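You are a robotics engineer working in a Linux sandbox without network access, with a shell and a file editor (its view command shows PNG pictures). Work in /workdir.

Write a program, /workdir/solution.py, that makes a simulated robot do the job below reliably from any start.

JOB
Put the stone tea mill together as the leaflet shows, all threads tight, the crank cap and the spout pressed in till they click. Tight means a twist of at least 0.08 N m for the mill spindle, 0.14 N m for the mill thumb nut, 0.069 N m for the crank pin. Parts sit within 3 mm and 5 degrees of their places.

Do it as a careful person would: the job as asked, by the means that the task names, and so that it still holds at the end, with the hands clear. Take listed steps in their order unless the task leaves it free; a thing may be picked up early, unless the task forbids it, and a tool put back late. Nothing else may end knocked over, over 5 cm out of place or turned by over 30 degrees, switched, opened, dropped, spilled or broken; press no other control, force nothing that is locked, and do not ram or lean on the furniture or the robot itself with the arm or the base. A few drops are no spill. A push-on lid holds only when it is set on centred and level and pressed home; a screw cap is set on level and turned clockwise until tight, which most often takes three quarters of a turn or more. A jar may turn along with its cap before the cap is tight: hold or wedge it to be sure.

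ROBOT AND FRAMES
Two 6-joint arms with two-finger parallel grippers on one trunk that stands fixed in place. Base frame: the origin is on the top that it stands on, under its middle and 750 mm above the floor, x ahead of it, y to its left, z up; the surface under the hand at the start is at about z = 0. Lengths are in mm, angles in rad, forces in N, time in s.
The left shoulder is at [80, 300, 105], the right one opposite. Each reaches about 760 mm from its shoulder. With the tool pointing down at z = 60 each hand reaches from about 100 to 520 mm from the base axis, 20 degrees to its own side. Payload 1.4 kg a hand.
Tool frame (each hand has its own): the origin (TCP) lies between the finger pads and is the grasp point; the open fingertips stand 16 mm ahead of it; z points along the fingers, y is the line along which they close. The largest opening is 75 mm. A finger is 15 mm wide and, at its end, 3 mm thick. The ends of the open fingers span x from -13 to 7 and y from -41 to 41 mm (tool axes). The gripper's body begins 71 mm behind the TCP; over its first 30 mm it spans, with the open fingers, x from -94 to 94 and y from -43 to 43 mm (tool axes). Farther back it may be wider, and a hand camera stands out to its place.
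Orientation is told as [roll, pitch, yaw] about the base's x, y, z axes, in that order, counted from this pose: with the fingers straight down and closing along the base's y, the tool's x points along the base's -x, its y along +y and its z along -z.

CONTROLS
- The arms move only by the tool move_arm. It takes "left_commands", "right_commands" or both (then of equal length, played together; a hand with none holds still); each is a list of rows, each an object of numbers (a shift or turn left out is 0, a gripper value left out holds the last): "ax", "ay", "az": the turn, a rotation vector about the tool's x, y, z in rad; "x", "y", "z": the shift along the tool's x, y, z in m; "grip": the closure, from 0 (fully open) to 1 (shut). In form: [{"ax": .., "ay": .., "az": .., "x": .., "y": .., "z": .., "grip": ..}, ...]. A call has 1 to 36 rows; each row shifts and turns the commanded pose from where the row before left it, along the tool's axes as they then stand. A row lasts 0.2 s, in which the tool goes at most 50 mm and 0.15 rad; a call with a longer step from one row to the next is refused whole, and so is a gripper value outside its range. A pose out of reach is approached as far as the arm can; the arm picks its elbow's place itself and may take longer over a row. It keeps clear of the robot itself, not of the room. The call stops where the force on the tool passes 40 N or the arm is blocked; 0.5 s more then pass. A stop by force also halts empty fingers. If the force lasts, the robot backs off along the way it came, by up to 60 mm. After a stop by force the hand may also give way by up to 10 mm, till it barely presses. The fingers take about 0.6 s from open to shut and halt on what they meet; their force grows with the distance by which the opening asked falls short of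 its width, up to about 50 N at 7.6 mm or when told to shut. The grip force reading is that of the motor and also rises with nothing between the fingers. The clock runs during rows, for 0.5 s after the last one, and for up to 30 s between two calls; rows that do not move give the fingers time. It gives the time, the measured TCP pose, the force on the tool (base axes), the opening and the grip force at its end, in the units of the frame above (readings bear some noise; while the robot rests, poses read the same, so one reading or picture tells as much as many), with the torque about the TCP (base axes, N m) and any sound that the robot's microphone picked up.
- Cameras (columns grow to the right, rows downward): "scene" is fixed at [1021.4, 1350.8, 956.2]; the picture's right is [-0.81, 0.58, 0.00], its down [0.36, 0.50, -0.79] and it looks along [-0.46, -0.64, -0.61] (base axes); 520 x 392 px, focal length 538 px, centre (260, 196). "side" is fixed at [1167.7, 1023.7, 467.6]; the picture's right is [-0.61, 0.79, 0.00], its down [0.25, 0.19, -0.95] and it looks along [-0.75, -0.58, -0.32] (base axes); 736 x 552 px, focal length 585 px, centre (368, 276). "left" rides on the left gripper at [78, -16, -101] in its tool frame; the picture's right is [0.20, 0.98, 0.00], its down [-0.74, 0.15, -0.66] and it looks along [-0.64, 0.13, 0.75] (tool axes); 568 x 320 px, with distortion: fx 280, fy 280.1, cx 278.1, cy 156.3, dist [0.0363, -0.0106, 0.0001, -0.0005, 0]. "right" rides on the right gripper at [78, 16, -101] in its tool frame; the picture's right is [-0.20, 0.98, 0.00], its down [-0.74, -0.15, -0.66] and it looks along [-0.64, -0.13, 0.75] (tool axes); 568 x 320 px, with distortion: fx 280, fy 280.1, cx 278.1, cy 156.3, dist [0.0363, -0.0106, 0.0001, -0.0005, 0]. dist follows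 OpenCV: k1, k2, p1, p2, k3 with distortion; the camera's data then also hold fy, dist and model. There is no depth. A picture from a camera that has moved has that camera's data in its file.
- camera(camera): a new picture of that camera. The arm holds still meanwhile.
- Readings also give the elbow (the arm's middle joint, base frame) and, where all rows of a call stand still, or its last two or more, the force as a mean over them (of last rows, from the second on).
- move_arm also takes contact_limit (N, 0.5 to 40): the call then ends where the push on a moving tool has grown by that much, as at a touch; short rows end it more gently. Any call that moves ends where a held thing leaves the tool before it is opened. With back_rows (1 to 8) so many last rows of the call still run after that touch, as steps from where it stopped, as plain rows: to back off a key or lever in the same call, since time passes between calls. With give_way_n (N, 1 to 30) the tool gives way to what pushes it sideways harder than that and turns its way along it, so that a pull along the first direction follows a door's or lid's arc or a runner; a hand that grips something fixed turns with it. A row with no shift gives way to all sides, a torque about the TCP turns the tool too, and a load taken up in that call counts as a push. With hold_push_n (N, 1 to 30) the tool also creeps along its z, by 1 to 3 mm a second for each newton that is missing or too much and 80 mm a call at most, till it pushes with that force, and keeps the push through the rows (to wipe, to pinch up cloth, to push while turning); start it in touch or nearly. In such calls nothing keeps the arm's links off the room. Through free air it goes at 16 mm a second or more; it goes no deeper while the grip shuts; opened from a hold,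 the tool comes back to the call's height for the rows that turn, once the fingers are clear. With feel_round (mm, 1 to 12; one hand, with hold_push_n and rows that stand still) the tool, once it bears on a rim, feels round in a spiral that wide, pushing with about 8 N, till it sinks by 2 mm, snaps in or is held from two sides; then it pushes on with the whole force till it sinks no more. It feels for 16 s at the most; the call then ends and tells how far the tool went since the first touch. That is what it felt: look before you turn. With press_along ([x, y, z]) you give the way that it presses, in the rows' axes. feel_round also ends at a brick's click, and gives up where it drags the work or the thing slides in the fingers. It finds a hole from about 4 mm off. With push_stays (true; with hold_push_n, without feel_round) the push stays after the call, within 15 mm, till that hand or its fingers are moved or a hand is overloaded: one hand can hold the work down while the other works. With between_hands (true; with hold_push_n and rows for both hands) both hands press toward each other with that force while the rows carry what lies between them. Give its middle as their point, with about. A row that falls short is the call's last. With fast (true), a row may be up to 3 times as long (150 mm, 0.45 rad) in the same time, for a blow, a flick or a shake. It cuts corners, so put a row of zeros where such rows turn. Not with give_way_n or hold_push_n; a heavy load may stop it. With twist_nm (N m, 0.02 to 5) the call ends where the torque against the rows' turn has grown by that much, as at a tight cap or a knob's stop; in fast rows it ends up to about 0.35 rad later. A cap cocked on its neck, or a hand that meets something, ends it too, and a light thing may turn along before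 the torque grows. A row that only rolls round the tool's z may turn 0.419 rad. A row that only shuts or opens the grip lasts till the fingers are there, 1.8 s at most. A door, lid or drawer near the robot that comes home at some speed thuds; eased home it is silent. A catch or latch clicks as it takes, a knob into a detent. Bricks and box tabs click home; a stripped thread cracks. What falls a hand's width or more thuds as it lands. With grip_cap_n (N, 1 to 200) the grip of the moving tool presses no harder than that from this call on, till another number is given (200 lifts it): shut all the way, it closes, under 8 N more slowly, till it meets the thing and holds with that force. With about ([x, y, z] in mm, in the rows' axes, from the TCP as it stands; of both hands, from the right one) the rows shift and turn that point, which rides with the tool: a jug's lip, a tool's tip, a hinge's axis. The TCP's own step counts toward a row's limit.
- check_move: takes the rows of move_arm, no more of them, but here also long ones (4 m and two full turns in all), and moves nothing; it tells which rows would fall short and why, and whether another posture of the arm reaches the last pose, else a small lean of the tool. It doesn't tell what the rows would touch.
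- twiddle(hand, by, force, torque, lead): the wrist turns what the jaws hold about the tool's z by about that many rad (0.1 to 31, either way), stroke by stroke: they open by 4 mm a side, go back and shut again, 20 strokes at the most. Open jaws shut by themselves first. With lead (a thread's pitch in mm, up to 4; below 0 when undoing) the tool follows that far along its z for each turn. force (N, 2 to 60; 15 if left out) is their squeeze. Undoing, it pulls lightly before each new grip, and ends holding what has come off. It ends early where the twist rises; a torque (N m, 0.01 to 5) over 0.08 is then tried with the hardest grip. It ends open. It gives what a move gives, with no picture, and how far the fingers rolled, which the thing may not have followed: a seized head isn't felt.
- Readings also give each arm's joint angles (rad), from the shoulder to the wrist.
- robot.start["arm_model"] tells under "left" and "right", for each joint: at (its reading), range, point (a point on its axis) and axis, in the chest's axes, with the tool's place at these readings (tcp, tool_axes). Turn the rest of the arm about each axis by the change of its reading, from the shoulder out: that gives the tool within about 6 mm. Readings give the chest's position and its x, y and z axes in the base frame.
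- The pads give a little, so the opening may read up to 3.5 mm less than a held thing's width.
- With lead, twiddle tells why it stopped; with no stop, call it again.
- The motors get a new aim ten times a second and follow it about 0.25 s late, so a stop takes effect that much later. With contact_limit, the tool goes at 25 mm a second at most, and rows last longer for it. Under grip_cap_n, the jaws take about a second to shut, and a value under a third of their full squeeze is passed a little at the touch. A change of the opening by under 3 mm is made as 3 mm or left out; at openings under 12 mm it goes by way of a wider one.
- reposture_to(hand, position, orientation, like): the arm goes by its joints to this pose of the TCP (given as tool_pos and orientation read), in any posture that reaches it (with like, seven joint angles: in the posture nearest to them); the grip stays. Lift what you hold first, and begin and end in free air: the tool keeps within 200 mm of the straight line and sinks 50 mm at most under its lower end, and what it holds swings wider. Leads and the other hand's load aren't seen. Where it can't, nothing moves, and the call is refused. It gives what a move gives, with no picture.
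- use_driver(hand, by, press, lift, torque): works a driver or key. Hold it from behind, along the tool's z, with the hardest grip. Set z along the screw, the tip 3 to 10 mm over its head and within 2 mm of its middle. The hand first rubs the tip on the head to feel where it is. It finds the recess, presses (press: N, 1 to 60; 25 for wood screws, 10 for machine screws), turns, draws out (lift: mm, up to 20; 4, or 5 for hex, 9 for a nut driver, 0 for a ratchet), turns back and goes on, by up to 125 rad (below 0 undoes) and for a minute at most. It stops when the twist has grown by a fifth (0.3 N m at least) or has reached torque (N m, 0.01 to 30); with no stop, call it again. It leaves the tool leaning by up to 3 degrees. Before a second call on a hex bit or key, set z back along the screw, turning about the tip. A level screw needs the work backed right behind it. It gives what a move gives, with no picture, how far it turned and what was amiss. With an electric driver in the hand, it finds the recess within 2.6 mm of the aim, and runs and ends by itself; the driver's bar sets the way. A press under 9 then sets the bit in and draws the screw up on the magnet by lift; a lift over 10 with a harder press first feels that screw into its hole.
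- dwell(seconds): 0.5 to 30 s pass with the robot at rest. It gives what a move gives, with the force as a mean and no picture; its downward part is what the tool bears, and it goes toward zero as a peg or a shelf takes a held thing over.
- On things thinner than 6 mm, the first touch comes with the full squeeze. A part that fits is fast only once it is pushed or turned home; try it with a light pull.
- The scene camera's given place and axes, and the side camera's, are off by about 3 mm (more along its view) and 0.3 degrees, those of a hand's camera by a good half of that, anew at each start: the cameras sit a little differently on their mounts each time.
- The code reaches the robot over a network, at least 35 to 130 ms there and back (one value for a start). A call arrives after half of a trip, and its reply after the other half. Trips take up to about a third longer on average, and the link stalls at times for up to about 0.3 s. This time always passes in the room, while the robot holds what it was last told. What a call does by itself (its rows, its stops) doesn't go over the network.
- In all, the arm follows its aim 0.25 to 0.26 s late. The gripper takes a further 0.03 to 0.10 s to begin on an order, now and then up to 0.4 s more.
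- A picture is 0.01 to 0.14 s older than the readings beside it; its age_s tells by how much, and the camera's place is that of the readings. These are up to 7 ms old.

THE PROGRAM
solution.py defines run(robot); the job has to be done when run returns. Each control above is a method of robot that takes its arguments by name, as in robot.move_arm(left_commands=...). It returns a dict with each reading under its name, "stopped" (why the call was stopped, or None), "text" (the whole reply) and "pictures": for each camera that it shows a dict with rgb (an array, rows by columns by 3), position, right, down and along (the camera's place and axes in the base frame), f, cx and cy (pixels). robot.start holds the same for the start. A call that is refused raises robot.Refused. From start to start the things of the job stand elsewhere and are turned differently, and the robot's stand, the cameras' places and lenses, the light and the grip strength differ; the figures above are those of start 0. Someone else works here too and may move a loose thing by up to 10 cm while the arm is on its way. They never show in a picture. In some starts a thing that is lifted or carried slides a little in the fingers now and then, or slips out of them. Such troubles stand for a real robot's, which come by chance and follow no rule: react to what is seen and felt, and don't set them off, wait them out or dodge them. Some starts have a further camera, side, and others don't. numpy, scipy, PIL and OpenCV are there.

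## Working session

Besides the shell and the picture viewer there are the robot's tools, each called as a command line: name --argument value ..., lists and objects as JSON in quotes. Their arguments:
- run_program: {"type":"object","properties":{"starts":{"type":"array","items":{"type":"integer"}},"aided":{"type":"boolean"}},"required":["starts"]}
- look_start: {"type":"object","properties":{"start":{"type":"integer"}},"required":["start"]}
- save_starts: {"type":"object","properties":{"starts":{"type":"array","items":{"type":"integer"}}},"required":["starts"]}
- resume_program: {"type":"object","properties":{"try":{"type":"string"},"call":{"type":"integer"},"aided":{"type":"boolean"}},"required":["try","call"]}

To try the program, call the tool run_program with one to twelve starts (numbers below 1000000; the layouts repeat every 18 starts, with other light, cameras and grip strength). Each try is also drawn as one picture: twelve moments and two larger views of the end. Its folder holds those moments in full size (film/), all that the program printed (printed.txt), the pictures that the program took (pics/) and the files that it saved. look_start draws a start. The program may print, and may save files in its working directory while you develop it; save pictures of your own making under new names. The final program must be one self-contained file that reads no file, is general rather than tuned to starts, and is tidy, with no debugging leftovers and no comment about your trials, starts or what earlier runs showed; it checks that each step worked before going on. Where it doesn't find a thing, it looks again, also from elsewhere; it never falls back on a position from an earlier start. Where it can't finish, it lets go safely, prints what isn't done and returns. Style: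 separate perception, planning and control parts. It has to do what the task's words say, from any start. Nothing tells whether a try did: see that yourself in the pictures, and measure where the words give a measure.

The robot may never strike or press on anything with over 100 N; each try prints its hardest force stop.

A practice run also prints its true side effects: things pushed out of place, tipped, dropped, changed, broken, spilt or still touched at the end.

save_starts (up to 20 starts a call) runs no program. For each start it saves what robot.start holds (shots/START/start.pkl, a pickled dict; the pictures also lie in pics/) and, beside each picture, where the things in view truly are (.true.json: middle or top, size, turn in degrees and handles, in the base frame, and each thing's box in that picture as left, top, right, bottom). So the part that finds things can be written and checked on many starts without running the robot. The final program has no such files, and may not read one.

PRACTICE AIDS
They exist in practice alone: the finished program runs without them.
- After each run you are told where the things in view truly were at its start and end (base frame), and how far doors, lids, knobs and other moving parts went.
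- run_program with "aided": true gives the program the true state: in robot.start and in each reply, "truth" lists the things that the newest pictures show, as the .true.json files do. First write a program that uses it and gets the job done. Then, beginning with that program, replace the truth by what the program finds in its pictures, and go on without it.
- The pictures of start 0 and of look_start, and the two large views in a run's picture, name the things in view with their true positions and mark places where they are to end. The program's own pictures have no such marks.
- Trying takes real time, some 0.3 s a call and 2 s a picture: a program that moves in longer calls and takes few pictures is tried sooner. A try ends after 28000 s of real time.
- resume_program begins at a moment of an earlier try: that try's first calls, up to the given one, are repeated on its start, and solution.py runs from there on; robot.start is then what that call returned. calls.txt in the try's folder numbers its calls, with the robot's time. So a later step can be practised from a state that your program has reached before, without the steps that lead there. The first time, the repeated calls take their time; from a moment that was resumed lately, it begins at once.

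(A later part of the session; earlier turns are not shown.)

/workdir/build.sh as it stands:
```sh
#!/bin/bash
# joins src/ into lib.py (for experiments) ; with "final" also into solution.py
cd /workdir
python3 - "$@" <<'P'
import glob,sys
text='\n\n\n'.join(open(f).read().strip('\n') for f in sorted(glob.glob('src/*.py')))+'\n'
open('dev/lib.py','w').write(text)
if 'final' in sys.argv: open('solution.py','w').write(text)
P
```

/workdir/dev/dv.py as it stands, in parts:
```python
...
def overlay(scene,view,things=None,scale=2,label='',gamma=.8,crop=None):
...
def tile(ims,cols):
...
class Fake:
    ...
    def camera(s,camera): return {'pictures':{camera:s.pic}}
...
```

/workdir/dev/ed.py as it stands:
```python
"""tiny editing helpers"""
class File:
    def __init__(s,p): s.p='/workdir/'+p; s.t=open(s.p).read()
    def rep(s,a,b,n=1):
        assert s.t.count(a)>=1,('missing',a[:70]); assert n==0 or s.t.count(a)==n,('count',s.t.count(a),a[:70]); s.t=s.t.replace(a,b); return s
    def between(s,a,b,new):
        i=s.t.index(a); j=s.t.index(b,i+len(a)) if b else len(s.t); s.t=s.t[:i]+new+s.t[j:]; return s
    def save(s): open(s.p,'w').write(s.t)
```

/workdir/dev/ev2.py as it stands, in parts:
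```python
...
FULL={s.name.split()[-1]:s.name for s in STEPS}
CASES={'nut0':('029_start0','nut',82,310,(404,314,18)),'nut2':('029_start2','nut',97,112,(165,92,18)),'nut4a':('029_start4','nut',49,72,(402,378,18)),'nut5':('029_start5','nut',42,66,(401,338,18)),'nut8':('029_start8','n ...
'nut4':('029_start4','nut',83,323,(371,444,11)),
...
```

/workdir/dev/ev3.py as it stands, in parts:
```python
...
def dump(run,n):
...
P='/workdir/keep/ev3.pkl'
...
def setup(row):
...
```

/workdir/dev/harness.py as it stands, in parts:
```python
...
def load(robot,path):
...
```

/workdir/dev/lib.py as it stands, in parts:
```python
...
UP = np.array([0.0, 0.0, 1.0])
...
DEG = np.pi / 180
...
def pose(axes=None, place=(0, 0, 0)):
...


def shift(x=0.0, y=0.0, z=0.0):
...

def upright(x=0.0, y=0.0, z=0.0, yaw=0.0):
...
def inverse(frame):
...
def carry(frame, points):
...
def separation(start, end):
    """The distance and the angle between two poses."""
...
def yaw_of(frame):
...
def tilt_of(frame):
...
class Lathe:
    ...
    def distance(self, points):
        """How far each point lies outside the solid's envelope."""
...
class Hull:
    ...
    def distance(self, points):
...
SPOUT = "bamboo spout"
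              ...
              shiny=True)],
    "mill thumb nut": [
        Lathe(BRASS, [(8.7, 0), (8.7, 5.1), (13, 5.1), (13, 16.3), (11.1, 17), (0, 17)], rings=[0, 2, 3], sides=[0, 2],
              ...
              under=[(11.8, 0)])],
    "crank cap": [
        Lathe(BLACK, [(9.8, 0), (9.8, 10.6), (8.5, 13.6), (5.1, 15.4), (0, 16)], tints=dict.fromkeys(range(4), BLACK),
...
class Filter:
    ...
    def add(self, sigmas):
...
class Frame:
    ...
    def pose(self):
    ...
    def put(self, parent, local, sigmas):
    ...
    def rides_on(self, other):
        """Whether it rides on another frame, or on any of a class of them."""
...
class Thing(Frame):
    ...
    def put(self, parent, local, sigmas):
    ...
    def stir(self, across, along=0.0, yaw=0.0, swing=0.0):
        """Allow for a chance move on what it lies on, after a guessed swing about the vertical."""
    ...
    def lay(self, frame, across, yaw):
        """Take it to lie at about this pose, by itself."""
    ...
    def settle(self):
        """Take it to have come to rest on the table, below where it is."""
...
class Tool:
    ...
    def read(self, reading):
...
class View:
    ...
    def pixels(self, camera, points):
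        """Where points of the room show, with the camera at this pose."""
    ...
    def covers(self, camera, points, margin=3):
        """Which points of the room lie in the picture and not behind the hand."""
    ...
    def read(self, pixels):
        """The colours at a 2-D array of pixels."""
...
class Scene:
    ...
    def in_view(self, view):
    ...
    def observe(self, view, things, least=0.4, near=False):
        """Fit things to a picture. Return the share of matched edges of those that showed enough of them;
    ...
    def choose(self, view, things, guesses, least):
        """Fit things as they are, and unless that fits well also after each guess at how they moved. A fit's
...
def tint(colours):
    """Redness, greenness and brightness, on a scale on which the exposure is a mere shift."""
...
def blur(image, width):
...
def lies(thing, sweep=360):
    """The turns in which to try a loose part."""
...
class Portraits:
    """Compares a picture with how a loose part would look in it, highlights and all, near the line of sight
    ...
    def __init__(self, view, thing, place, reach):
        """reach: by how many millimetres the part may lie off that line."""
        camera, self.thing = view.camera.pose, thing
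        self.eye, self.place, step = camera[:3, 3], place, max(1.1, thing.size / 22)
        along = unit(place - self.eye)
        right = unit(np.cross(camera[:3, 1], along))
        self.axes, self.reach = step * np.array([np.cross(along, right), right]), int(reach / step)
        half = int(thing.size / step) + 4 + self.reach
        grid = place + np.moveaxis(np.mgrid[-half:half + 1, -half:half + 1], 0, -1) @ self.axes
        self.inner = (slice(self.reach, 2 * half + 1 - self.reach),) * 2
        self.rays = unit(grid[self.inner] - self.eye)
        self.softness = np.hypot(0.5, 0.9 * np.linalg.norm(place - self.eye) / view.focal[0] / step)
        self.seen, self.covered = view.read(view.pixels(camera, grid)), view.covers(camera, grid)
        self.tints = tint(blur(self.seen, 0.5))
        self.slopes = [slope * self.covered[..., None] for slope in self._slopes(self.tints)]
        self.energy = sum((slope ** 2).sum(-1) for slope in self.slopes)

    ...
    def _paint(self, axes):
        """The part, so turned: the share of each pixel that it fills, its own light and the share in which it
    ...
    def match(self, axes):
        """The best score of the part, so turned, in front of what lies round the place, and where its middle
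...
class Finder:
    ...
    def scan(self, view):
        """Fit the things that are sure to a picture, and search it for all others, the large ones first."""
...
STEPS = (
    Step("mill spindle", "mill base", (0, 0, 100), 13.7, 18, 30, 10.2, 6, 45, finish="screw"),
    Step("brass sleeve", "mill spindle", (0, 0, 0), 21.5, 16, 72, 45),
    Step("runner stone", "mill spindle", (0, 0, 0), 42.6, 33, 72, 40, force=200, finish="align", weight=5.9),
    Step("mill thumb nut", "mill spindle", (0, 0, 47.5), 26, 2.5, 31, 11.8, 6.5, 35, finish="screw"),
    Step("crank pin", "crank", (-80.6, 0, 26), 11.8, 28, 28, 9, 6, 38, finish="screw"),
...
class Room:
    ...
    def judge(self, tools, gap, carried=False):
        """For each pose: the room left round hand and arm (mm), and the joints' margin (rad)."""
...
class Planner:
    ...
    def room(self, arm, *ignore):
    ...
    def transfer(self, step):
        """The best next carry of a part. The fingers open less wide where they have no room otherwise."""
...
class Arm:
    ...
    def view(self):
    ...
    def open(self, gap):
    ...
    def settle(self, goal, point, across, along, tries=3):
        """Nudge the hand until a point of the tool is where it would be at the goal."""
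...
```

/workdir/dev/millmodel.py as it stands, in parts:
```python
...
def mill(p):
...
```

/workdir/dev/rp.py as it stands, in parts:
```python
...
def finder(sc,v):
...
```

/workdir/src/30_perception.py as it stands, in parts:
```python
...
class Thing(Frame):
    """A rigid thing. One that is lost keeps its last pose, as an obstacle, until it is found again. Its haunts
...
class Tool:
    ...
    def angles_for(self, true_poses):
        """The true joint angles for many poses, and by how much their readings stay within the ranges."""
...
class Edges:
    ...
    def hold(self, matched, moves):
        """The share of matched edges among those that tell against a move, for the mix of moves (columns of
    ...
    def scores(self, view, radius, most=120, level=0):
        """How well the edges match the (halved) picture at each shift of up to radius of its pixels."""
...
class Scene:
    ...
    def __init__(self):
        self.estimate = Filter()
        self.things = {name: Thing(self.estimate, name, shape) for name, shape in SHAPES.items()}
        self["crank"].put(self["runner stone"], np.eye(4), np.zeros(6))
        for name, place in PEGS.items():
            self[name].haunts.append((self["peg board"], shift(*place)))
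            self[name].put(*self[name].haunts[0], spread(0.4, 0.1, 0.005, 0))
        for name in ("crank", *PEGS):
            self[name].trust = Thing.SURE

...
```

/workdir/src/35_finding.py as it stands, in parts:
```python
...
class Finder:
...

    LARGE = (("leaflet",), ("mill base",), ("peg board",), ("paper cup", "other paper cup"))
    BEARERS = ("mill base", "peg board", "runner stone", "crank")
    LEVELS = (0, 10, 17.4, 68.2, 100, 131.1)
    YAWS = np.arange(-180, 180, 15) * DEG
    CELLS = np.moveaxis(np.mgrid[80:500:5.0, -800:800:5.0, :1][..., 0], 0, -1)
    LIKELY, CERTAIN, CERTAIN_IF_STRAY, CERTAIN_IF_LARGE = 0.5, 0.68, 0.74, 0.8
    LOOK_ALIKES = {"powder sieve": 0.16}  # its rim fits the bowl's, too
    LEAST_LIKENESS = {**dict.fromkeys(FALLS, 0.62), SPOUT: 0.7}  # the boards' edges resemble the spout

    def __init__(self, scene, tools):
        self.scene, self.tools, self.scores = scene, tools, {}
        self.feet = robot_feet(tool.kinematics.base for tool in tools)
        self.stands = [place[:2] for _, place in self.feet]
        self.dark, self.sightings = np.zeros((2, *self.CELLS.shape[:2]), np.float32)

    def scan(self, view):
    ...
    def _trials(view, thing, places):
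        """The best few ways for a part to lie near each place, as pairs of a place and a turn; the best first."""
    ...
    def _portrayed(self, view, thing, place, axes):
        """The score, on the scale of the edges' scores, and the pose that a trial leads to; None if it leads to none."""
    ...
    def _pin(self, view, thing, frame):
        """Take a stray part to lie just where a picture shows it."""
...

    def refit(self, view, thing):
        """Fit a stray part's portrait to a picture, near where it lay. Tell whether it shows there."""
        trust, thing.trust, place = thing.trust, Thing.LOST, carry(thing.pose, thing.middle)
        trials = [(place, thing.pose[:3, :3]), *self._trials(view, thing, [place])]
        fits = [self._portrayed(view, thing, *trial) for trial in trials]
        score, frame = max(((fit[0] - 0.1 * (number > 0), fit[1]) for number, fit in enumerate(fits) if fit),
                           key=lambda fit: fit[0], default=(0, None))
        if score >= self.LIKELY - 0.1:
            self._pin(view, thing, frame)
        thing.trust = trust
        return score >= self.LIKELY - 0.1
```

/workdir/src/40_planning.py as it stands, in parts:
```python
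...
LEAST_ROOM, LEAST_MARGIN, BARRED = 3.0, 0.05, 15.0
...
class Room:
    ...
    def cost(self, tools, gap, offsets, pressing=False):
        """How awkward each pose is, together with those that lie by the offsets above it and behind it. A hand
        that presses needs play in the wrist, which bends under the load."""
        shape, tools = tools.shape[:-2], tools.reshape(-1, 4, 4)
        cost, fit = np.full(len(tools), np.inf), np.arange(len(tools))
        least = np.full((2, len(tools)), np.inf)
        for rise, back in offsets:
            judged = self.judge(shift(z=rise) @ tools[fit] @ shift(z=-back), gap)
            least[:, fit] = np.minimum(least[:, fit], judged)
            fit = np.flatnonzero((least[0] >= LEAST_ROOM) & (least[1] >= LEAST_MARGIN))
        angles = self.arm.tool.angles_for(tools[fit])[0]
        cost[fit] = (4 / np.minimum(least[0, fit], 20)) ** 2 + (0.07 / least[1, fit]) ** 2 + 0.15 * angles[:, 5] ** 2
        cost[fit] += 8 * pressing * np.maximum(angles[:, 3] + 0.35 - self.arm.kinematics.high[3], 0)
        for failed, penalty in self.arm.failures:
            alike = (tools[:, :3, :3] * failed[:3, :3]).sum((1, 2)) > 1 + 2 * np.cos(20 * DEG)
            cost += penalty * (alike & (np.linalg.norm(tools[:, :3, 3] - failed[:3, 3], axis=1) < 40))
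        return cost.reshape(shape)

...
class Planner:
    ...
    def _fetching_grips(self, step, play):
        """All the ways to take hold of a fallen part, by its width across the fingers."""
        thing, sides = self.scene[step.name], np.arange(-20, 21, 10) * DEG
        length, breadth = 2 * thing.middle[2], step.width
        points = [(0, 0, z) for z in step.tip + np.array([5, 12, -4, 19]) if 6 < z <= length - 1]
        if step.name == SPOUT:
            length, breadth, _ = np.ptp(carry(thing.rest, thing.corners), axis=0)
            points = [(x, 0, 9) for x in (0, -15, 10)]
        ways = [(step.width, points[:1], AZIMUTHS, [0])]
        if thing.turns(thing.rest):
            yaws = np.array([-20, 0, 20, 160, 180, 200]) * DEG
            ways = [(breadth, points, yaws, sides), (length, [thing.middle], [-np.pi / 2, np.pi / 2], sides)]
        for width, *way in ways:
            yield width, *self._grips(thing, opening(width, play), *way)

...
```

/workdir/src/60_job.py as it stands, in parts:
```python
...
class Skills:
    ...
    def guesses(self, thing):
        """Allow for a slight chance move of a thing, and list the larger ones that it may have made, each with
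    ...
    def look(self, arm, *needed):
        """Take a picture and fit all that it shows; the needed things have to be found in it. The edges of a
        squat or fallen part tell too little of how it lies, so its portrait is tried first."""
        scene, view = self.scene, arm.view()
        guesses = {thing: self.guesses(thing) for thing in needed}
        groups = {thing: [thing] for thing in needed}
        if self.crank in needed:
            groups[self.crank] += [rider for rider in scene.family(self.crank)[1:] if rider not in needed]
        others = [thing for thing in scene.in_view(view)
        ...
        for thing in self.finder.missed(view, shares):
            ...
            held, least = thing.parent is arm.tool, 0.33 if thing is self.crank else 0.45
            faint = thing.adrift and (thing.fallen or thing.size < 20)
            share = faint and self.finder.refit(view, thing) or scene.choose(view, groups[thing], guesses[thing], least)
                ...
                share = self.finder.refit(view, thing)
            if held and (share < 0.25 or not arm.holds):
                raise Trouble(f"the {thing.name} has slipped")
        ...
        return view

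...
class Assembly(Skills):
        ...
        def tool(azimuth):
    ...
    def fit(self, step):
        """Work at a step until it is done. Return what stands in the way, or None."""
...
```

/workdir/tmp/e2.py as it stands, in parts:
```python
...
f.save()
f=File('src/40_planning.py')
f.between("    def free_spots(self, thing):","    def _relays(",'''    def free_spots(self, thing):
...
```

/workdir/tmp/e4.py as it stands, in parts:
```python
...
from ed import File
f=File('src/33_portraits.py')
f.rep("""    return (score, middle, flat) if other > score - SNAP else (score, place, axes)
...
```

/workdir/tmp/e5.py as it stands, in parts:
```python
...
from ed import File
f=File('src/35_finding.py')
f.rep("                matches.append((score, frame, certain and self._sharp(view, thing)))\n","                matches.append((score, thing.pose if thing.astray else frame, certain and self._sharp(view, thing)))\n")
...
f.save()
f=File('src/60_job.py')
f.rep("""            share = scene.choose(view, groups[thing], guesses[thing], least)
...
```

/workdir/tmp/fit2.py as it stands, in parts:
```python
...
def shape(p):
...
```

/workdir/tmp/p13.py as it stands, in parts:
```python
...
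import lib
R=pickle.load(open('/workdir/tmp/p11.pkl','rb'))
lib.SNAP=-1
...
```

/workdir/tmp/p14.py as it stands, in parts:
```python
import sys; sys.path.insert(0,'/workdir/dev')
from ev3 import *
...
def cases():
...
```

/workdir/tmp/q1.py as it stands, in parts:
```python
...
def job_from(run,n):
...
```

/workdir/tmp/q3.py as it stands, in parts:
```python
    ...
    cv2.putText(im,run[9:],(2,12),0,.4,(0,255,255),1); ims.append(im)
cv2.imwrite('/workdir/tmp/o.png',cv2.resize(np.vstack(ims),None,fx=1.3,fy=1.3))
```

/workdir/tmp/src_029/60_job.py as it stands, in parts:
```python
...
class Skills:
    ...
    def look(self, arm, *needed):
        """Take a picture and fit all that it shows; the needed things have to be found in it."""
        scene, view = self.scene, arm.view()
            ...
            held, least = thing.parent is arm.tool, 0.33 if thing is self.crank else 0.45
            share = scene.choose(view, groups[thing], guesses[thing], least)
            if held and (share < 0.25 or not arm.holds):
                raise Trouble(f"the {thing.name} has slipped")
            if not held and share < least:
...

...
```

```bash
cd /workdir && cat > tmp/e6.py <<'E'
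import sys; sys.path.insert(0,'/workdir/dev')
from ed import File
f=File('src/33_portraits.py')
f.rep("""        self.softness = np.hypot(0.5, 0.9 * np.linalg.norm(place - self.eye) / view.focal[0] / step)
        self.seen, self.covered = view.read(view.pixels(camera, grid)), view.covers(camera, grid)
        self.tints = tint(blur(self.seen, 0.5))
""","""        haze = 0.9 * np.linalg.norm(place - self.eye) / view.focal[0] / step
        self.softness = max(np.hypot(0.5, haze), SOFT[0])
        self.seen, self.covered = view.read(view.pixels(camera, grid)), view.covers(camera, grid)
        self.tints = tint(blur(self.seen, np.sqrt(self.softness ** 2 - haze ** 2)))
""")
f.t+="\n\nSOFT = [0]\n"
f.save()
E
python3 tmp/e6.py; ./build.sh; cat > tmp/p15.py <<'E'
from p14 import *
import lib
def job2(c):
    run,n,name,share=c; sc,v=dump(run,n); t=sc[name]
    if t.rides_on(Tool) or not t.known or share<.7: return None
    if t.anchor is None: t.anchor=t.pose[:3,3]
    if not t.adrift: return None
    F=finder(sc,v); sc.observe(v,[x for x in sc.in_view(v) if x.trust==2 and x is not t],.5)
    t.stir(.5,.03,.005); sc.choose(v,[t],[(0.1,partial(t.stir,3.5,.1,.03,0))],.45); out=[]; place=carry(t.pose,t.middle)
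    for soft in (0,1.1,1.4,1.8):
        lib.SOFT[0]=soft; P=Portraits(v,t,place,5); own,pl=P.match(t.pose[:3,:3])
        other=max([P.match(a)[0] for a in lies(t) if abs(a[2,2]-t.pose[2,2])>.5 and not(name in('crank grip','brass sleeve') and abs(a[2,2]+t.pose[2,2])<.1)],default=0)
        out.append((own,own-other,np.linalg.norm(pl-place)))
    return name.split()[-1]+('L' if t.fallen else 'U'),out
if __name__=='__main__':
    with Pool(2) as Q: R=sorted([r for r in Q.map(job2,cases(),1) if r],key=lambda r:r[0])
    for k,g in itertools.groupby(R,lambda r:r[0]):
        a=np.array([x[1] for x in g]); print(k,len(a),' | '.join('own %.2f/%.2f marg %.2f/%.2f e%.1f'%(*np.percentile(a[:,i,0],[10,50]),*np.percentile(a[:,i,1],[10,50]),np.median(a[:,i,2])) for i in range(a.shape[1])))
E
cd tmp && python3 p15.py
```

```text
capU 12 own 0.24/0.61 marg -0.04/-0.02 e0.5 | own 0.29/0.66 marg -0.05/-0.02 e0.5 | own 0.32/0.69 marg -0.07/-0.03 e0.6 | own 0.34/0.72 marg -0.07/-0.03 e0.4
gripL 15 own 0.52/0.74 marg 0.47/0.70 e0.5 | own 0.57/0.77 marg 0.51/0.69 e0.4 | own 0.60/0.77 marg 0.52/0.68 e0.3 | own 0.61/0.76 marg 0.52/0.66 e0.3
gripU 5 own 0.58/0.64 marg 0.36/0.40 e0.2 | own 0.68/0.70 marg 0.36/0.39 e0.3 | own 0.71/0.75 marg 0.34/0.38 e0.5 | own 0.74/0.78 marg 0.31/0.36 e0.5
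hopperL 11 own 0.30/0.41 marg 0.20/0.32 e1.4 | own 0.35/0.46 marg 0.19/0.37 e1.5 | own 0.40/0.50 marg 0.18/0.36 e1.5 | own 0.42/0.53 marg 0.19/0.36 e1.7
hopperU 8 own 0.43/0.47 marg 0.23/0.33 e0.2 | own 0.51/0.55 marg 0.26/0.36 e0.4 | own 0.54/0.58 marg 0.29/0.35 e0.5 | own 0.58/0.61 marg 0.29/0.36 e0.4
nutU 19 own 0.47/0.56 marg -0.08/0.04 e0.7 | own 0.53/0.60 marg -0.11/0.00 e0.8 | own 0.54/0.62 marg -0.12/-0.03 e0.8 | own 0.55/0.62 marg -0.13/-0.05 e1.0
pinL 2 own 0.70/0.78 marg 0.60/0.65 e0.5 | own 0.73/0.81 marg 0.60/0.63 e0.7 | own 0.74/0.81 marg 0.58/0.59 e0.7 | own 0.73/0.80 marg 0.52/0.53 e0.8
pinU 11 own 0.42/0.54 marg 0.05/0.22 e0.7 | own 0.52/0.61 marg 0.10/0.26 e0.7 | own 0.56/0.61 marg 0.14/0.25 e0.7 | own 0.56/0.62 marg 0.14/0.20 e0.5
sleeveL 4 own 0.45/0.47 marg 0.30/0.33 e1.4 | own 0.47/0.51 marg 0.29/0.33 e1.6 | own 0.49/0.53 marg 0.27/0.33 e1.7 | own 0.51/0.56 marg 0.27/0.33 e2.1
sleeveU 5 own 0.34/0.60 marg 0.04/0.46 e0.6 | own 0.42/0.69 marg 0.11/0.51 e0.6 | own 0.46/0.73 marg 0.14/0.52 e0.6 | own 0.51/0.77 marg 0.17/0.53 e0.7
spindleU 4 own 0.26/0.29 marg -0.03/0.04 e2.1 | own 0.29/0.33 marg -0.02/0.07 e1.9 | own 0.30/0.35 marg -0.02/0.08 e1.7 | own 0.31/0.37 marg -0.02/0.07 e1.6
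spoutL 11 own 0.33/0.71 marg -0.05/0.18 e0.8 | own 0.47/0.77 marg -0.03/0.16 e1.4 | own 0.50/0.80 marg -0.02/0.14 e1.5 | own 0.50/0.84 marg -0.01/0.08 e1.4
spoutU 16 own 0.50/0.63 marg 0.18/0.27 e0.4 | own 0.54/0.66 marg 0.13/0.23 e0.7 | own 0.52/0.67 marg 0.07/0.19 e0.8 | own 0.49/0.70 marg -0.01/0.15 e1.7
```

```bash
cd /workdir && cat > tmp/p16.py <<'E'
from p14 import *
import lib
def pic(c):
    run,n,name,share=c; sc,v=dump(run,n); t=sc[name]
    if t.rides_on(Tool) or not t.known or t.anchor is None or not t.adrift: return None
    F=finder(sc,v); sc.observe(v,[x for x in sc.in_view(v) if x.trust==2 and x is not t],.5)
    t.stir(.5,.03,.005); sc.choose(v,[t],[(0.1,partial(t.stir,3.5,.1,.03,0))],.45); place=carry(t.pose,t.middle)
    P=Portraits(v,t,place,2); f,lit,mir=P._paint(t.pose[:3,:3]); seen=P.seen[P.inner]
    outside=(blur(f,1.5)<.05)*P.covered[P.inner]+1e-4; behind=blur(seen*outside[...,None],3)/blur(outside,3)[...,None]
    gain=np.clip((f*255*np.arctanh(seen/260)-mir*behind).sum()/(lit.sum()+1),.7,2)
    im=blur(255*np.tanh((gain*lit+mir*behind)/255)+(1-f)*behind,.6)
    x,y=v.pixels(v.camera.pose,place).astype(int); r=int(20*280/np.linalg.norm(place-v.camera.pose[:3,3])); raw=cv2.copyMakeBorder(v.rgb,50,50,50,50,0)[y+50-r:y+50+r,x+50-r:x+50+r]
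    o=np.hstack([cv2.resize(a.astype(np.float32),(150,150),interpolation=cv2.INTER_CUBIC) for a in (raw,im)]).clip(0,255)
    o=(255*(o[...,::-1]/255)**.7).astype(np.uint8).copy(); cv2.putText(o,f'{run[9:]}@{n} e{share} p{P.match(t.pose[:3,:3])[0]:.2f}',(2,12),0,.45,(0,255,255),1); return o
if __name__=='__main__':
    C=[c for c in cases() if c[2]=='mill thumb nut' and c[3]>.3][::2]+[c for c in cases() if c[2]=='crank cap' and (c[3]>.7 or c[0].endswith('t5'))][::2]
    with Pool(2) as Q: R=[r for r in Q.map(pic,C,1) if r is not None]
    cv2.imwrite('/workdir/tmp/o.png',tile(R,4))
E
cd tmp && python3 p16.py
```

```text
(no output)
```

View /workdir/tmp/o.png

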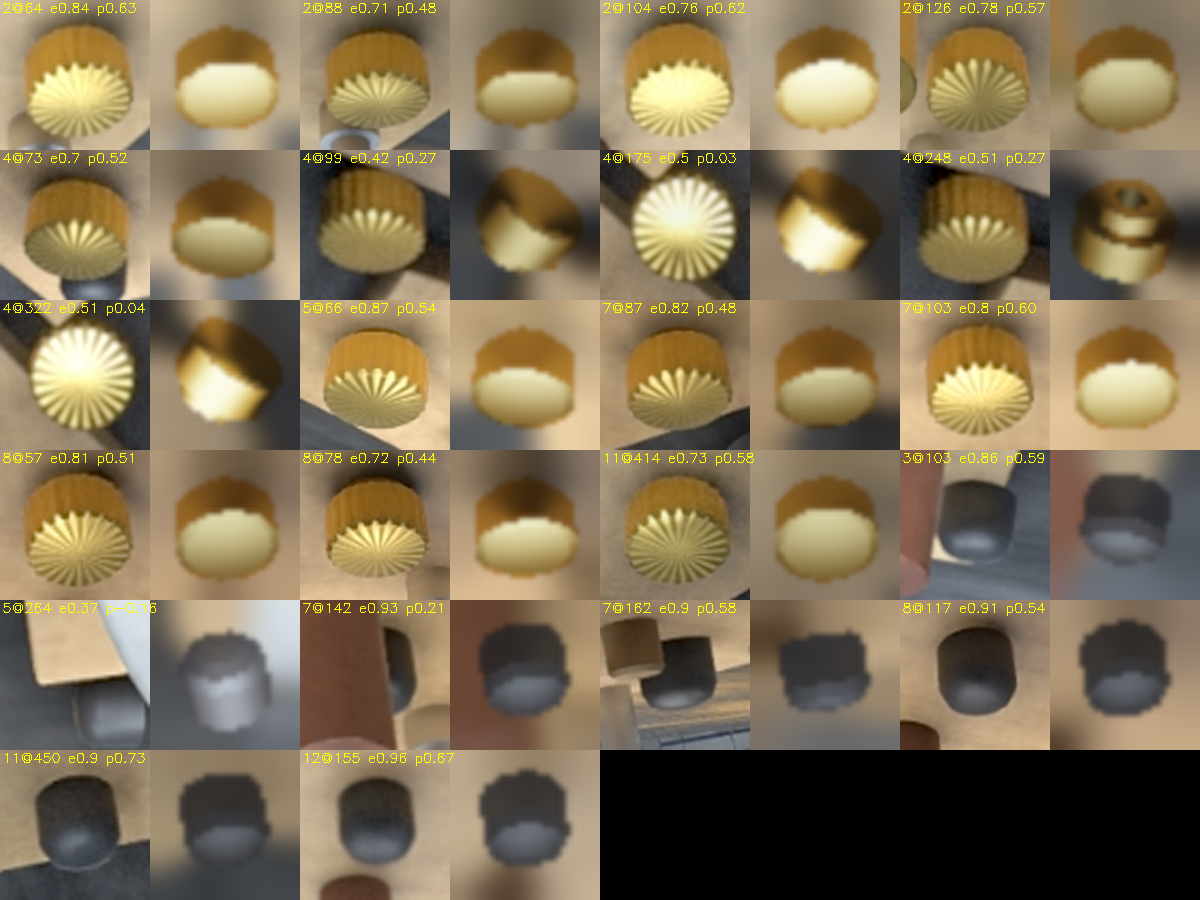

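```bash
cd /workdir && cat > tmp/e7.py <<'E'
import sys; sys.path.insert(0,'/workdir/dev')
from ed import File
f=File('src/33_portraits.py')
f.rep("max(np.hypot(0.5, haze), SOFT[0])","max(np.hypot(0.5, haze), 1.1)")
f.rep("\n\nSOFT = [0]\n","")
f.save()
f=File('src/35_finding.py')
f.between("    def refit(self, view, thing):",None,'''    def refit(self, view, thing, share):
        """Where the share of a stray part's matched edges leaves doubt, fit its portrait, near where it lay.
        Tell whether that shows it."""
        if not thing.adrift or share >= 0.7 and thing.name not in self.TWO_FACED:
            return False
        trust, thing.trust, place = thing.trust, Thing.LOST, carry(thing.pose, thing.middle)
        trials = [(place, thing.pose[:3, :3]), *self._trials(view, thing, [place])]
        fits = [self._portrayed(view, thing, *trial) for trial in trials]
        handicaps = [0] + [max(0.1, share - 0.45)] * 3
        score, frame = max(((fit[0] - handicap, fit[1]) for fit, handicap in zip(fits, handicaps) if fit),
                           key=lambda fit: fit[0], default=(0, None))
        if score >= self.LIKELY - 0.1:
            self._pin(view, thing, frame)
        thing.trust = trust
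        return score >= self.LIKELY - 0.1
''')
f.rep("""    LEAST_LIKENESS =""","""    TWO_FACED = ("mill thumb nut",)  # its edges look the same upside down
    LEAST_LIKENESS =""")
f.save()
f=File('src/60_job.py')
f.between("            faint = thing.adrift","            if held and (share","""            share = scene.choose(view, groups[thing], guesses[thing], least)
            share = self.finder.refit(view, thing, share) or share
""")
f.rep('''have to be found in it. The edges of a
        squat or fallen part tell too little of how it lies, so its portrait is tried first."""''','''have to be found in it."""''')
f.save()
E
python3 tmp/e7.py; ./build.sh; cat > tmp/p17.py <<'E'
from p14 import *
def job3(c):
    run,n,name,share=c; sc,v=dump(run,n); t=sc[name]
    if t.rides_on(Tool) or not t.known: return None
    if t.anchor is None: t.anchor=t.pose[:3,3]
    if not t.adrift: return None
    F=finder(sc,v); sc.observe(v,[x for x in sc.in_view(v) if x.trust==2 and x is not t],.5); before=t.pose
    t.stir(.5,.03,.005); sh=sc.choose(v,[t],[(0.1,partial(t.stir,3.5,.1,.03,s)) for s in ((0,np.pi) if t.fallen or name==SPOUT else (0,))],.45); edge=t.pose
    if sh>=.7 and 'nut' not in name: return None
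    ok=F.refit(v,t,sh); d=np.linalg.norm(carry(t.pose,t.middle)-carry(edge,t.middle)); px=v.pixels(v.camera.pose,carry(t.pose,t.middle))
    im=overlay(sc,v,[t],1.5,'',crop=None); x,y=(1.5*px).astype(int); im=cv2.copyMakeBorder(im,80,80,80,80,0)[y:y+160,x:x+160].copy(); cv2.putText(im,f'{run[9:]}@{n} {sh:.2f} {"P" if ok else "E" if sh>=.45 else "-"} t{tilt_of(t.pose)/DEG:.0f}',(2,12),0,.42,(0,255,255),1)
    return (name,sh,ok,d,separation(edge,t.pose)[1]/DEG),im
if __name__=='__main__':
    with Pool(2) as Q: R=[r for r in Q.map(job3,cases(),1) if r]
    print('strong nuts',[(round(r[0][3],1),round(r[0][4])) for r in R if r[0][1]>=.7])
    cv2.imwrite('/workdir/tmp/o.png',tile([r[1] for r in R if r[0][1]<.7 and r[1].shape[:2]==(160,160)],9))
E
cd tmp && python3 p17.py
```

```text
strong nuts [(np.float64(1.3), 0), (np.float64(0.9), 1), (np.float64(1.6), 0), (np.float64(1.3), 1), (np.float64(0.9), 0), (np.float64(0.7), 0), (np.float64(0.2), 0), (np.float64(0.9), 0), (np.float64(1.0), 0), (np.float64(0.5), 0), (np.float64(1.2), 1), (np.float64(1.1), 0), (np.float64(0.9), 0), (np.float64(0.5), 0), (np.float64(0.4), 0), (np.float64(0.8), 0), (np.float64(1.9), 1), (np.float64(1.4), 0), (np.float64(1.2), 0)]
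```

View /workdir/tmp/o.png

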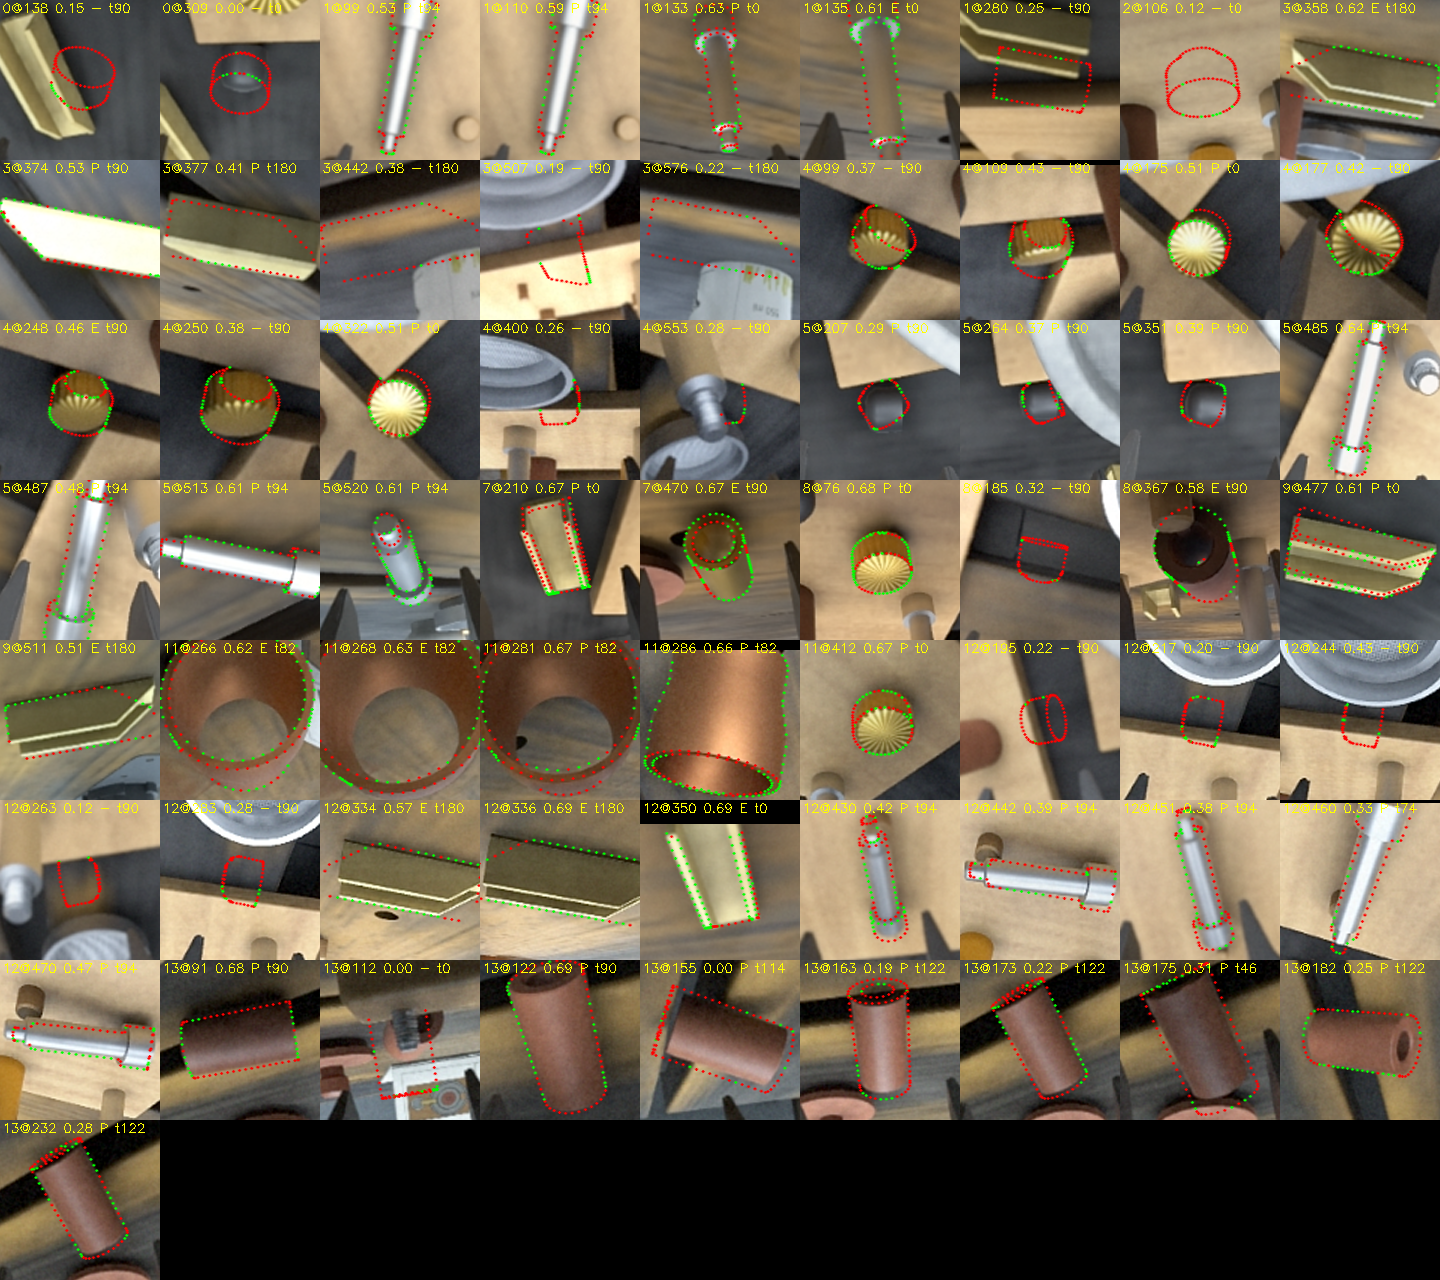

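```bash
cd /workdir && cat > tmp/e8.py <<'E'
import sys; sys.path.insert(0,'/workdir/dev')
from ed import File
f=File('src/35_finding.py')
f.rep("""        if score >= self.LIKELY - 0.1:
            self._pin(view, thing, frame)
        thing.trust = trust
        return score >= self.LIKELY - 0.1
""","""        found = score >= self.LIKELY - 0.1
        if found:
            self._pin(view, thing, frame)
            self.scene.observe(view, [thing], 0.6)
        thing.trust = trust
        return found
""")
f.save()
E
python3 tmp/e8.py; ./build.sh; cat > tmp/p18.py <<'E'
from q1 import *
import lib
R=pickle.load(open('/workdir/tmp/p11.pkl','rb'))
BY={s.name:s for s in STEPS}
def one(g):
    row,(e,p)=max(g,key=lambda x:max([m[0] for m in x[1][1][0] if m[1]],default=0))
    m=max([m for m in p[0] if m[1]],key=lambda m:m[0],default=None)
    if not m or m[0]<.62: return None
    sc,v,F,t=setup(row); fit=F._portrayed(v,t,carry(m[2],t.middle),m[2][:3,:3])
    if not fit: return row[0]+' none'
    fr=fit[1]
    if tilt_of(fr)<.05 and fr[2,3]>5: return None
    job=job_from(row[1],row[3]); th=job.scene[row[2]]; st=BY[row[2]]
    for x in job.scene.found:
        if x.trust<2 and x is not th and not x.parent: x.nominal=None; x.trust=0
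    th.put(None,fr,np.zeros(6)); th.trust=2; seq=''; t0=time.process_time()
    job.planner.seat=lambda st: upright(*carry(job.mill.pose,(0,0,130)),yaw_of(job.mill.pose))
    try:
        for i in range(5):
            tr=job.planner.transfer(st); seq+=' %s%.0f'%(tr.arm.side[0],tr.cost)
            if tr.stop is None: break
            th.put(None,tr.stop,np.zeros(6)); th.settle(); seq+='>'+'USTH'[[x is th.rest for x in th.rests].index(True)]
    except Trouble as e: seq+=' X'
    near=min((o.distance(carry(fr,th.corners)).min(),o.name.split()[-1]) for o in job.scene.found if o is not th and o.distance(carry(fr,th.corners)+UP*2).min()>o.distance(carry(fr,th.corners)).min()-9)
    return '%s t%.0f (%.0f,%.0f,%.0f) near %.0f %s:%s cpu%.0f'%(row[0],tilt_of(fr)/DEG,*carry(fr,th.middle),*near,seq,time.process_time()-t0)
if __name__=='__main__':
    G=[list(g) for k,g in itertools.groupby(R,lambda r:r[0][0])]
    with Pool(2) as Q:
        for r in Q.imap(one,G):
            if r: print(r,flush=True)
    for n in (99,109,175,177,248,250):
        sc,v=dump('029_start4',n); t=sc['mill thumb nut']; F=finder(sc,v); sc.observe(v,[x for x in sc.in_view(v) if x.trust==2 and x is not t],.5)
        t.lay(shift(*carry(t.pose,t.middle)*(1,1,0)),1,0); t.anchor=t.pose[:3,3]; sh=sc.choose(v,[t],[(0.1,partial(t.stir,3.5,.1,.03,0))],.45); print(n,round(sh,2),F.refit(v,t,sh),round(tilt_of(t.pose)/DEG),carry(t.pose,t.middle).round(),t.pose[:3,2].round(2))
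E
cd tmp && python3 p18.py
```

```text
pin1@80 t94 (229,144,17) near -0 board: r2>U r0 cpu5
hopper2@469 t0 (352,-341,25) near 39 cap: r0 cpu0
cap3@69 t90 (392,328,19) near -0 board: l3>U l1 cpu7
spout3@133 t0 (426,473,9) near 47 base: l1 cpu1
spout3@289 t0 (177,141,9) near 26 grip: l1 cpu0
nut4@82 t0 (375,449,8) near -1 board: X cpu0
cap5@98 t90 (384,466,10) near 5 base: l7>S l2>U l1 cpu9
spout5@378 t0 (466,545,9) near 76 cap: l1 cpu0
pin5@459 t94 (295,311,17) near 0 board: l7>S l1>U l0 cpu9
sleeve7@420 t90 (419,-170,11) near 9 lid: r7>S r1>U r0 cpu12
cap8@125 t180 (143,-21,8) near 41 board: r2>S r3>U r1 cpu16
spout8@312 t0 (332,-355,9) near 53 lid: r2 cpu1
grip8@354 t90 (257,79,22) near -0 board: r1>U r0 cpu7
spout8@524 t90 (411,144,11) near 12 sleeve: l9>S l2>U l2 cpu13
hopper9@129 t82 (167,659,29) near 23 base: l1>U l0 cpu10
cap9@287 t90 (331,440,10) near 5 base: X cpu9
spout9@469 t0 (470,595,9) near 63 base: l2 cpu1
spout11@101 t0 (181,-437,9) near 26 base: r2 cpu1
hopper11@188 t82 (565,-464,29) near 5 leaflet: r4>S r0>U r0 cpu16
cap11@460 t90 (196,-73,10) near 14 board: l7>S r2>U r1 cpu13
cap12@163 t90 (129,-157,10) near 15 spout: r7>S r2>U r1 cpu14
spout12@324 t0 (402,91,9) near 35 board: l4 cpu1
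pin12@422 t94 (242,16,17) near 54 base: r6>S r1>U r0 cpu13
grip13@67 t90 (233,60,22) near -0 board: r7>S r1>U r0 cpu8
99 0.61 True 0 [373. 453.   8.] [-0.  0.  1.]
109 0.54 False 0 [375. 448.   9.] [0. 0. 1.]
175 0.45 True 0 [375. 451.   8.] [ 0. -0.  1.]
177 0.48 True 0 [373. 453.   8.] [ 0. -0.  1.]
248 0.61 True 0 [373. 450.   8.] [0. 0. 1.]
250 0.49 False 0 [375. 447.   9.] [0. 0. 1.]
```

```bash
cd /workdir && cat > tmp/p19.py <<'E'
from p18 import *
for key in ('nut4@82','cap9@287'):
    g=[x for x in R if x[0][0]==key]; row,(e,p)=max(g,key=lambda x:max([m[0] for m in x[1][1][0] if m[1]],default=0))
    m=max([m for m in p[0] if m[1]],key=lambda m:m[0]); sc,v,F,t=setup(row); fr=F._portrayed(v,t,carry(m[2],t.middle),m[2][:3,:3])[1]
    job=job_from(row[1],row[3]); th=job.scene[row[2]]; st=BY[row[2]]
    for x in job.scene.found:
        if x.trust<2 and x is not th and not x.parent: x.nominal=None; x.trust=0
    th.put(None,fr,np.zeros(6)); th.trust=2; P=job.planner; c=carry(fr,th.middle)
    print(key,'in mill',carry(inverse(job.mill.pose),c).round(),'in board',carry(inverse(job.scene['peg board'].pose),c).round(),'axis',fr[:3,2].round(2))
    arm=job.arms[0]; room=P.room(arm,th)
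    for play in (14,8):
      for tip in (1,4,7,10):
        ways=list(itertools.product(np.arange(0,360,10),range(-35,51,10)))
        T=np.array([upright(c[0],c[1],0,a*DEG)@hold(tip,l*DEG) for a,l in ways]); r=np.min([room.judge(shift(z=u)@T@shift(z=-b),st.width+play) for u,b in P.TAKE],0)
        r0=np.where(r[1]>.05,r[0],-99); k=np.argsort(-r0)[:4]; print('  play',play,'tip',tip,[(ways[i][0].item(),ways[i][1],round(r0[i].item(),1)) for i in k])
E
cd tmp && python3 p19.py
```

```text
nut4@82 in mill [-92. -95.   9.] in board [ 74. -26.   9.] axis [0. 0. 1.]
  play 14 tip 1 [(310, 5, 0.9), (320, 5, 0.9), (90, 25, 0.5), (0, 5, 0.3)]
  play 14 tip 4 [(80, 25, 1.2), (90, 25, 0.5), (310, -15, 0.4), (310, -25, 0.3)]
  play 14 tip 7 [(90, 25, 1.9), (310, -25, 1.9), (80, 25, 1.2), (320, 5, 1.1)]
  play 14 tip 10 [(90, 25, 3.9), (310, 5, 3.4), (0, -5, 3.2), (350, -5, 3.2)]
  play 8 tip 1 [(310, 5, 0.9), (320, 5, 0.9), (300, 5, 0.9), (330, 5, 0.9)]
  play 8 tip 4 [(60, 35, 1.8), (60, 25, 1.7), (80, 25, 1.7), (310, -15, 1.6)]
  play 8 tip 7 [(310, -25, 3.3), (310, -15, 2.8), (60, 35, 2.3), (300, -15, 2.2)]
  play 8 tip 10 [(90, 25, 4.3), (320, 5, 4.1), (310, 5, 4.1), (310, -25, 4.1)]
cap9@287 in mill [-99. -28.  10.] in board [80. -0. 10.] axis [0.62 0.78 0.  ]
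  play 14 tip 1 [(270, -5, 4.0), (100, 25, 2.3), (110, 25, 2.3), (90, 25, 2.3)]
  play 14 tip 4 [(100, 25, 5.3), (270, -5, 5.1), (110, 25, 2.9), (90, 25, 2.7)]
  play 14 tip 7 [(100, 25, 5.9), (270, -5, 5.1), (110, 25, 4.4), (90, 25, 2.8)]
  play 14 tip 10 [(100, 25, 7.2), (270, -5, 6.2), (110, 25, 5.8), (90, 25, 4.1)]
  play 8 tip 1 [(100, 25, 2.3), (110, 25, 2.3), (90, 25, 2.3), (270, -5, 1.8)]
  play 8 tip 4 [(100, 25, 5.3), (270, -5, 3.4), (110, 25, 3.0), (90, 25, 2.5)]
  play 8 tip 7 [(100, 25, 6.0), (110, 25, 4.6), (270, -5, 3.5), (90, 25, 2.6)]
  play 8 tip 10 [(100, 25, 7.1), (110, 25, 6.6), (120, 25, 4.2), (90, 25, 4.1)]
```

```bash
cd /workdir && cat > tmp/e9.py <<'E'
import sys; sys.path.insert(0,'/workdir/dev')
from ed import File
f=File('src/40_planning.py')
f.rep('''        that presses needs play in the wrist, which bends under the load."""''','''        that presses needs play in the wrist, which bends under the load. To graze something is a last resort."""''')
f.rep("(least[0] >= LEAST_ROOM) & (least[1] >= LEAST_MARGIN))","(least[0] >= -1) & (least[1] >= LEAST_MARGIN))")
f.rep("""        angles = self.arm.tool.angles_for(tools[fit])[0]
        cost[fit] = (4 / np.minimum(least[0, fit], 20)) ** 2 + (0.07 / least[1, fit]) ** 2 + 0.15 * angles[:, 5] ** 2
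""","""        angles, (room, margin) = self.arm.tool.angles_for(tools[fit])[0], least[:, fit]
        cost[fit] = (4 / room.clip(LEAST_ROOM, 20)) ** 2 + (0.07 / margin) ** 2 + 0.15 * angles[:, 5] ** 2
        cost[fit] += (room < LEAST_ROOM) * (BARRED + 4 * (LEAST_ROOM - room))
""")
f.rep("""            yaws = np.array([-20, 0, 20, 160, 180, 200]) * DEG
""","""            askew = (-40, -20, 0, 20, 40) if thing.size < 20 else (-20, 0, 20)
            yaws = np.add.outer((0, 180), askew).ravel() * DEG
""")
f.save()
E
python3 tmp/e9.py; ./build.sh; cd tmp; sed -i 's/^    for n in (99,109.*/    for n in ():/' p18.py; python3 p18.py | grep "nut4\|cap9\|cap5\|hopper11"; cat m1.py
```

```text
nut4@82 t0 (375,449,8) near -1 board: l29 cpu2
cap5@98 t90 (384,466,10) near 5 base: l7>S l2>U l1 cpu9
cap9@287 t90 (331,440,10) near 5 base: l11>S l2>U l1 cpu19
hopper11@188 t82 (565,-464,29) near 5 leaflet: r4>S r0>U r0 cpu16
import sys; sys.path.insert(0,'/workdir/dev')
from harness import *
from mock import Mock
k=int(sys.argv[1]); d=f'/workdir/tmp/mock_start{k}'; os.system(f'rm -rf {d}'); os.makedirs(d); os.chdir(d); G['dump']=False
m=Mock(k); job=fresh(m); t0=time.time()
job.run(); print(m.verdict(),time.time()-t0)
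```

```bash
cd /workdir && cat > tmp/p20.py <<'E'
from p18 import *
for key in ('cap8@125','pin1@80','nut5@41','hopper11@188'):
    row=[r for r in ROWS if r[0]==key][0]; sc,v,F,t=setup(row); F.scan(v); print(key,t.trust,carry(t.pose,t.middle).round(),row[4].round(),round(tilt_of(t.pose)/DEG),t.parent and t.parent.name,F.scores.get(t))
E
(python3 tmp/m1.py 0 2>&1 | tail -4) & (cd tmp; python3 p20.py; cd ..; python3 tmp/m1.py 7 2>&1 | tail -4); wait
```

```text
cap8@125 2 [143. -20.   8.] [145. -20.   8.] 180 None 0.8956481788201655
pin1@80 2 [229. 144.  17.] [228. 145.  17.] 94 peg board 1.0787915870435596
nut5@41 2 [398. 337.  18.] [399. 337.  18.] 0 peg board 0.8837974204593881
hopper11@188 1 [ 563. -466.   29.] [ 565. -463.   28.] 82 None 0.587223303675553
The mill is put together.
([], np.float64(-0.0), 657) 260.28535771369934
The mill is put together.
([], np.float64(0.1), 808) 358.01066613197327
```

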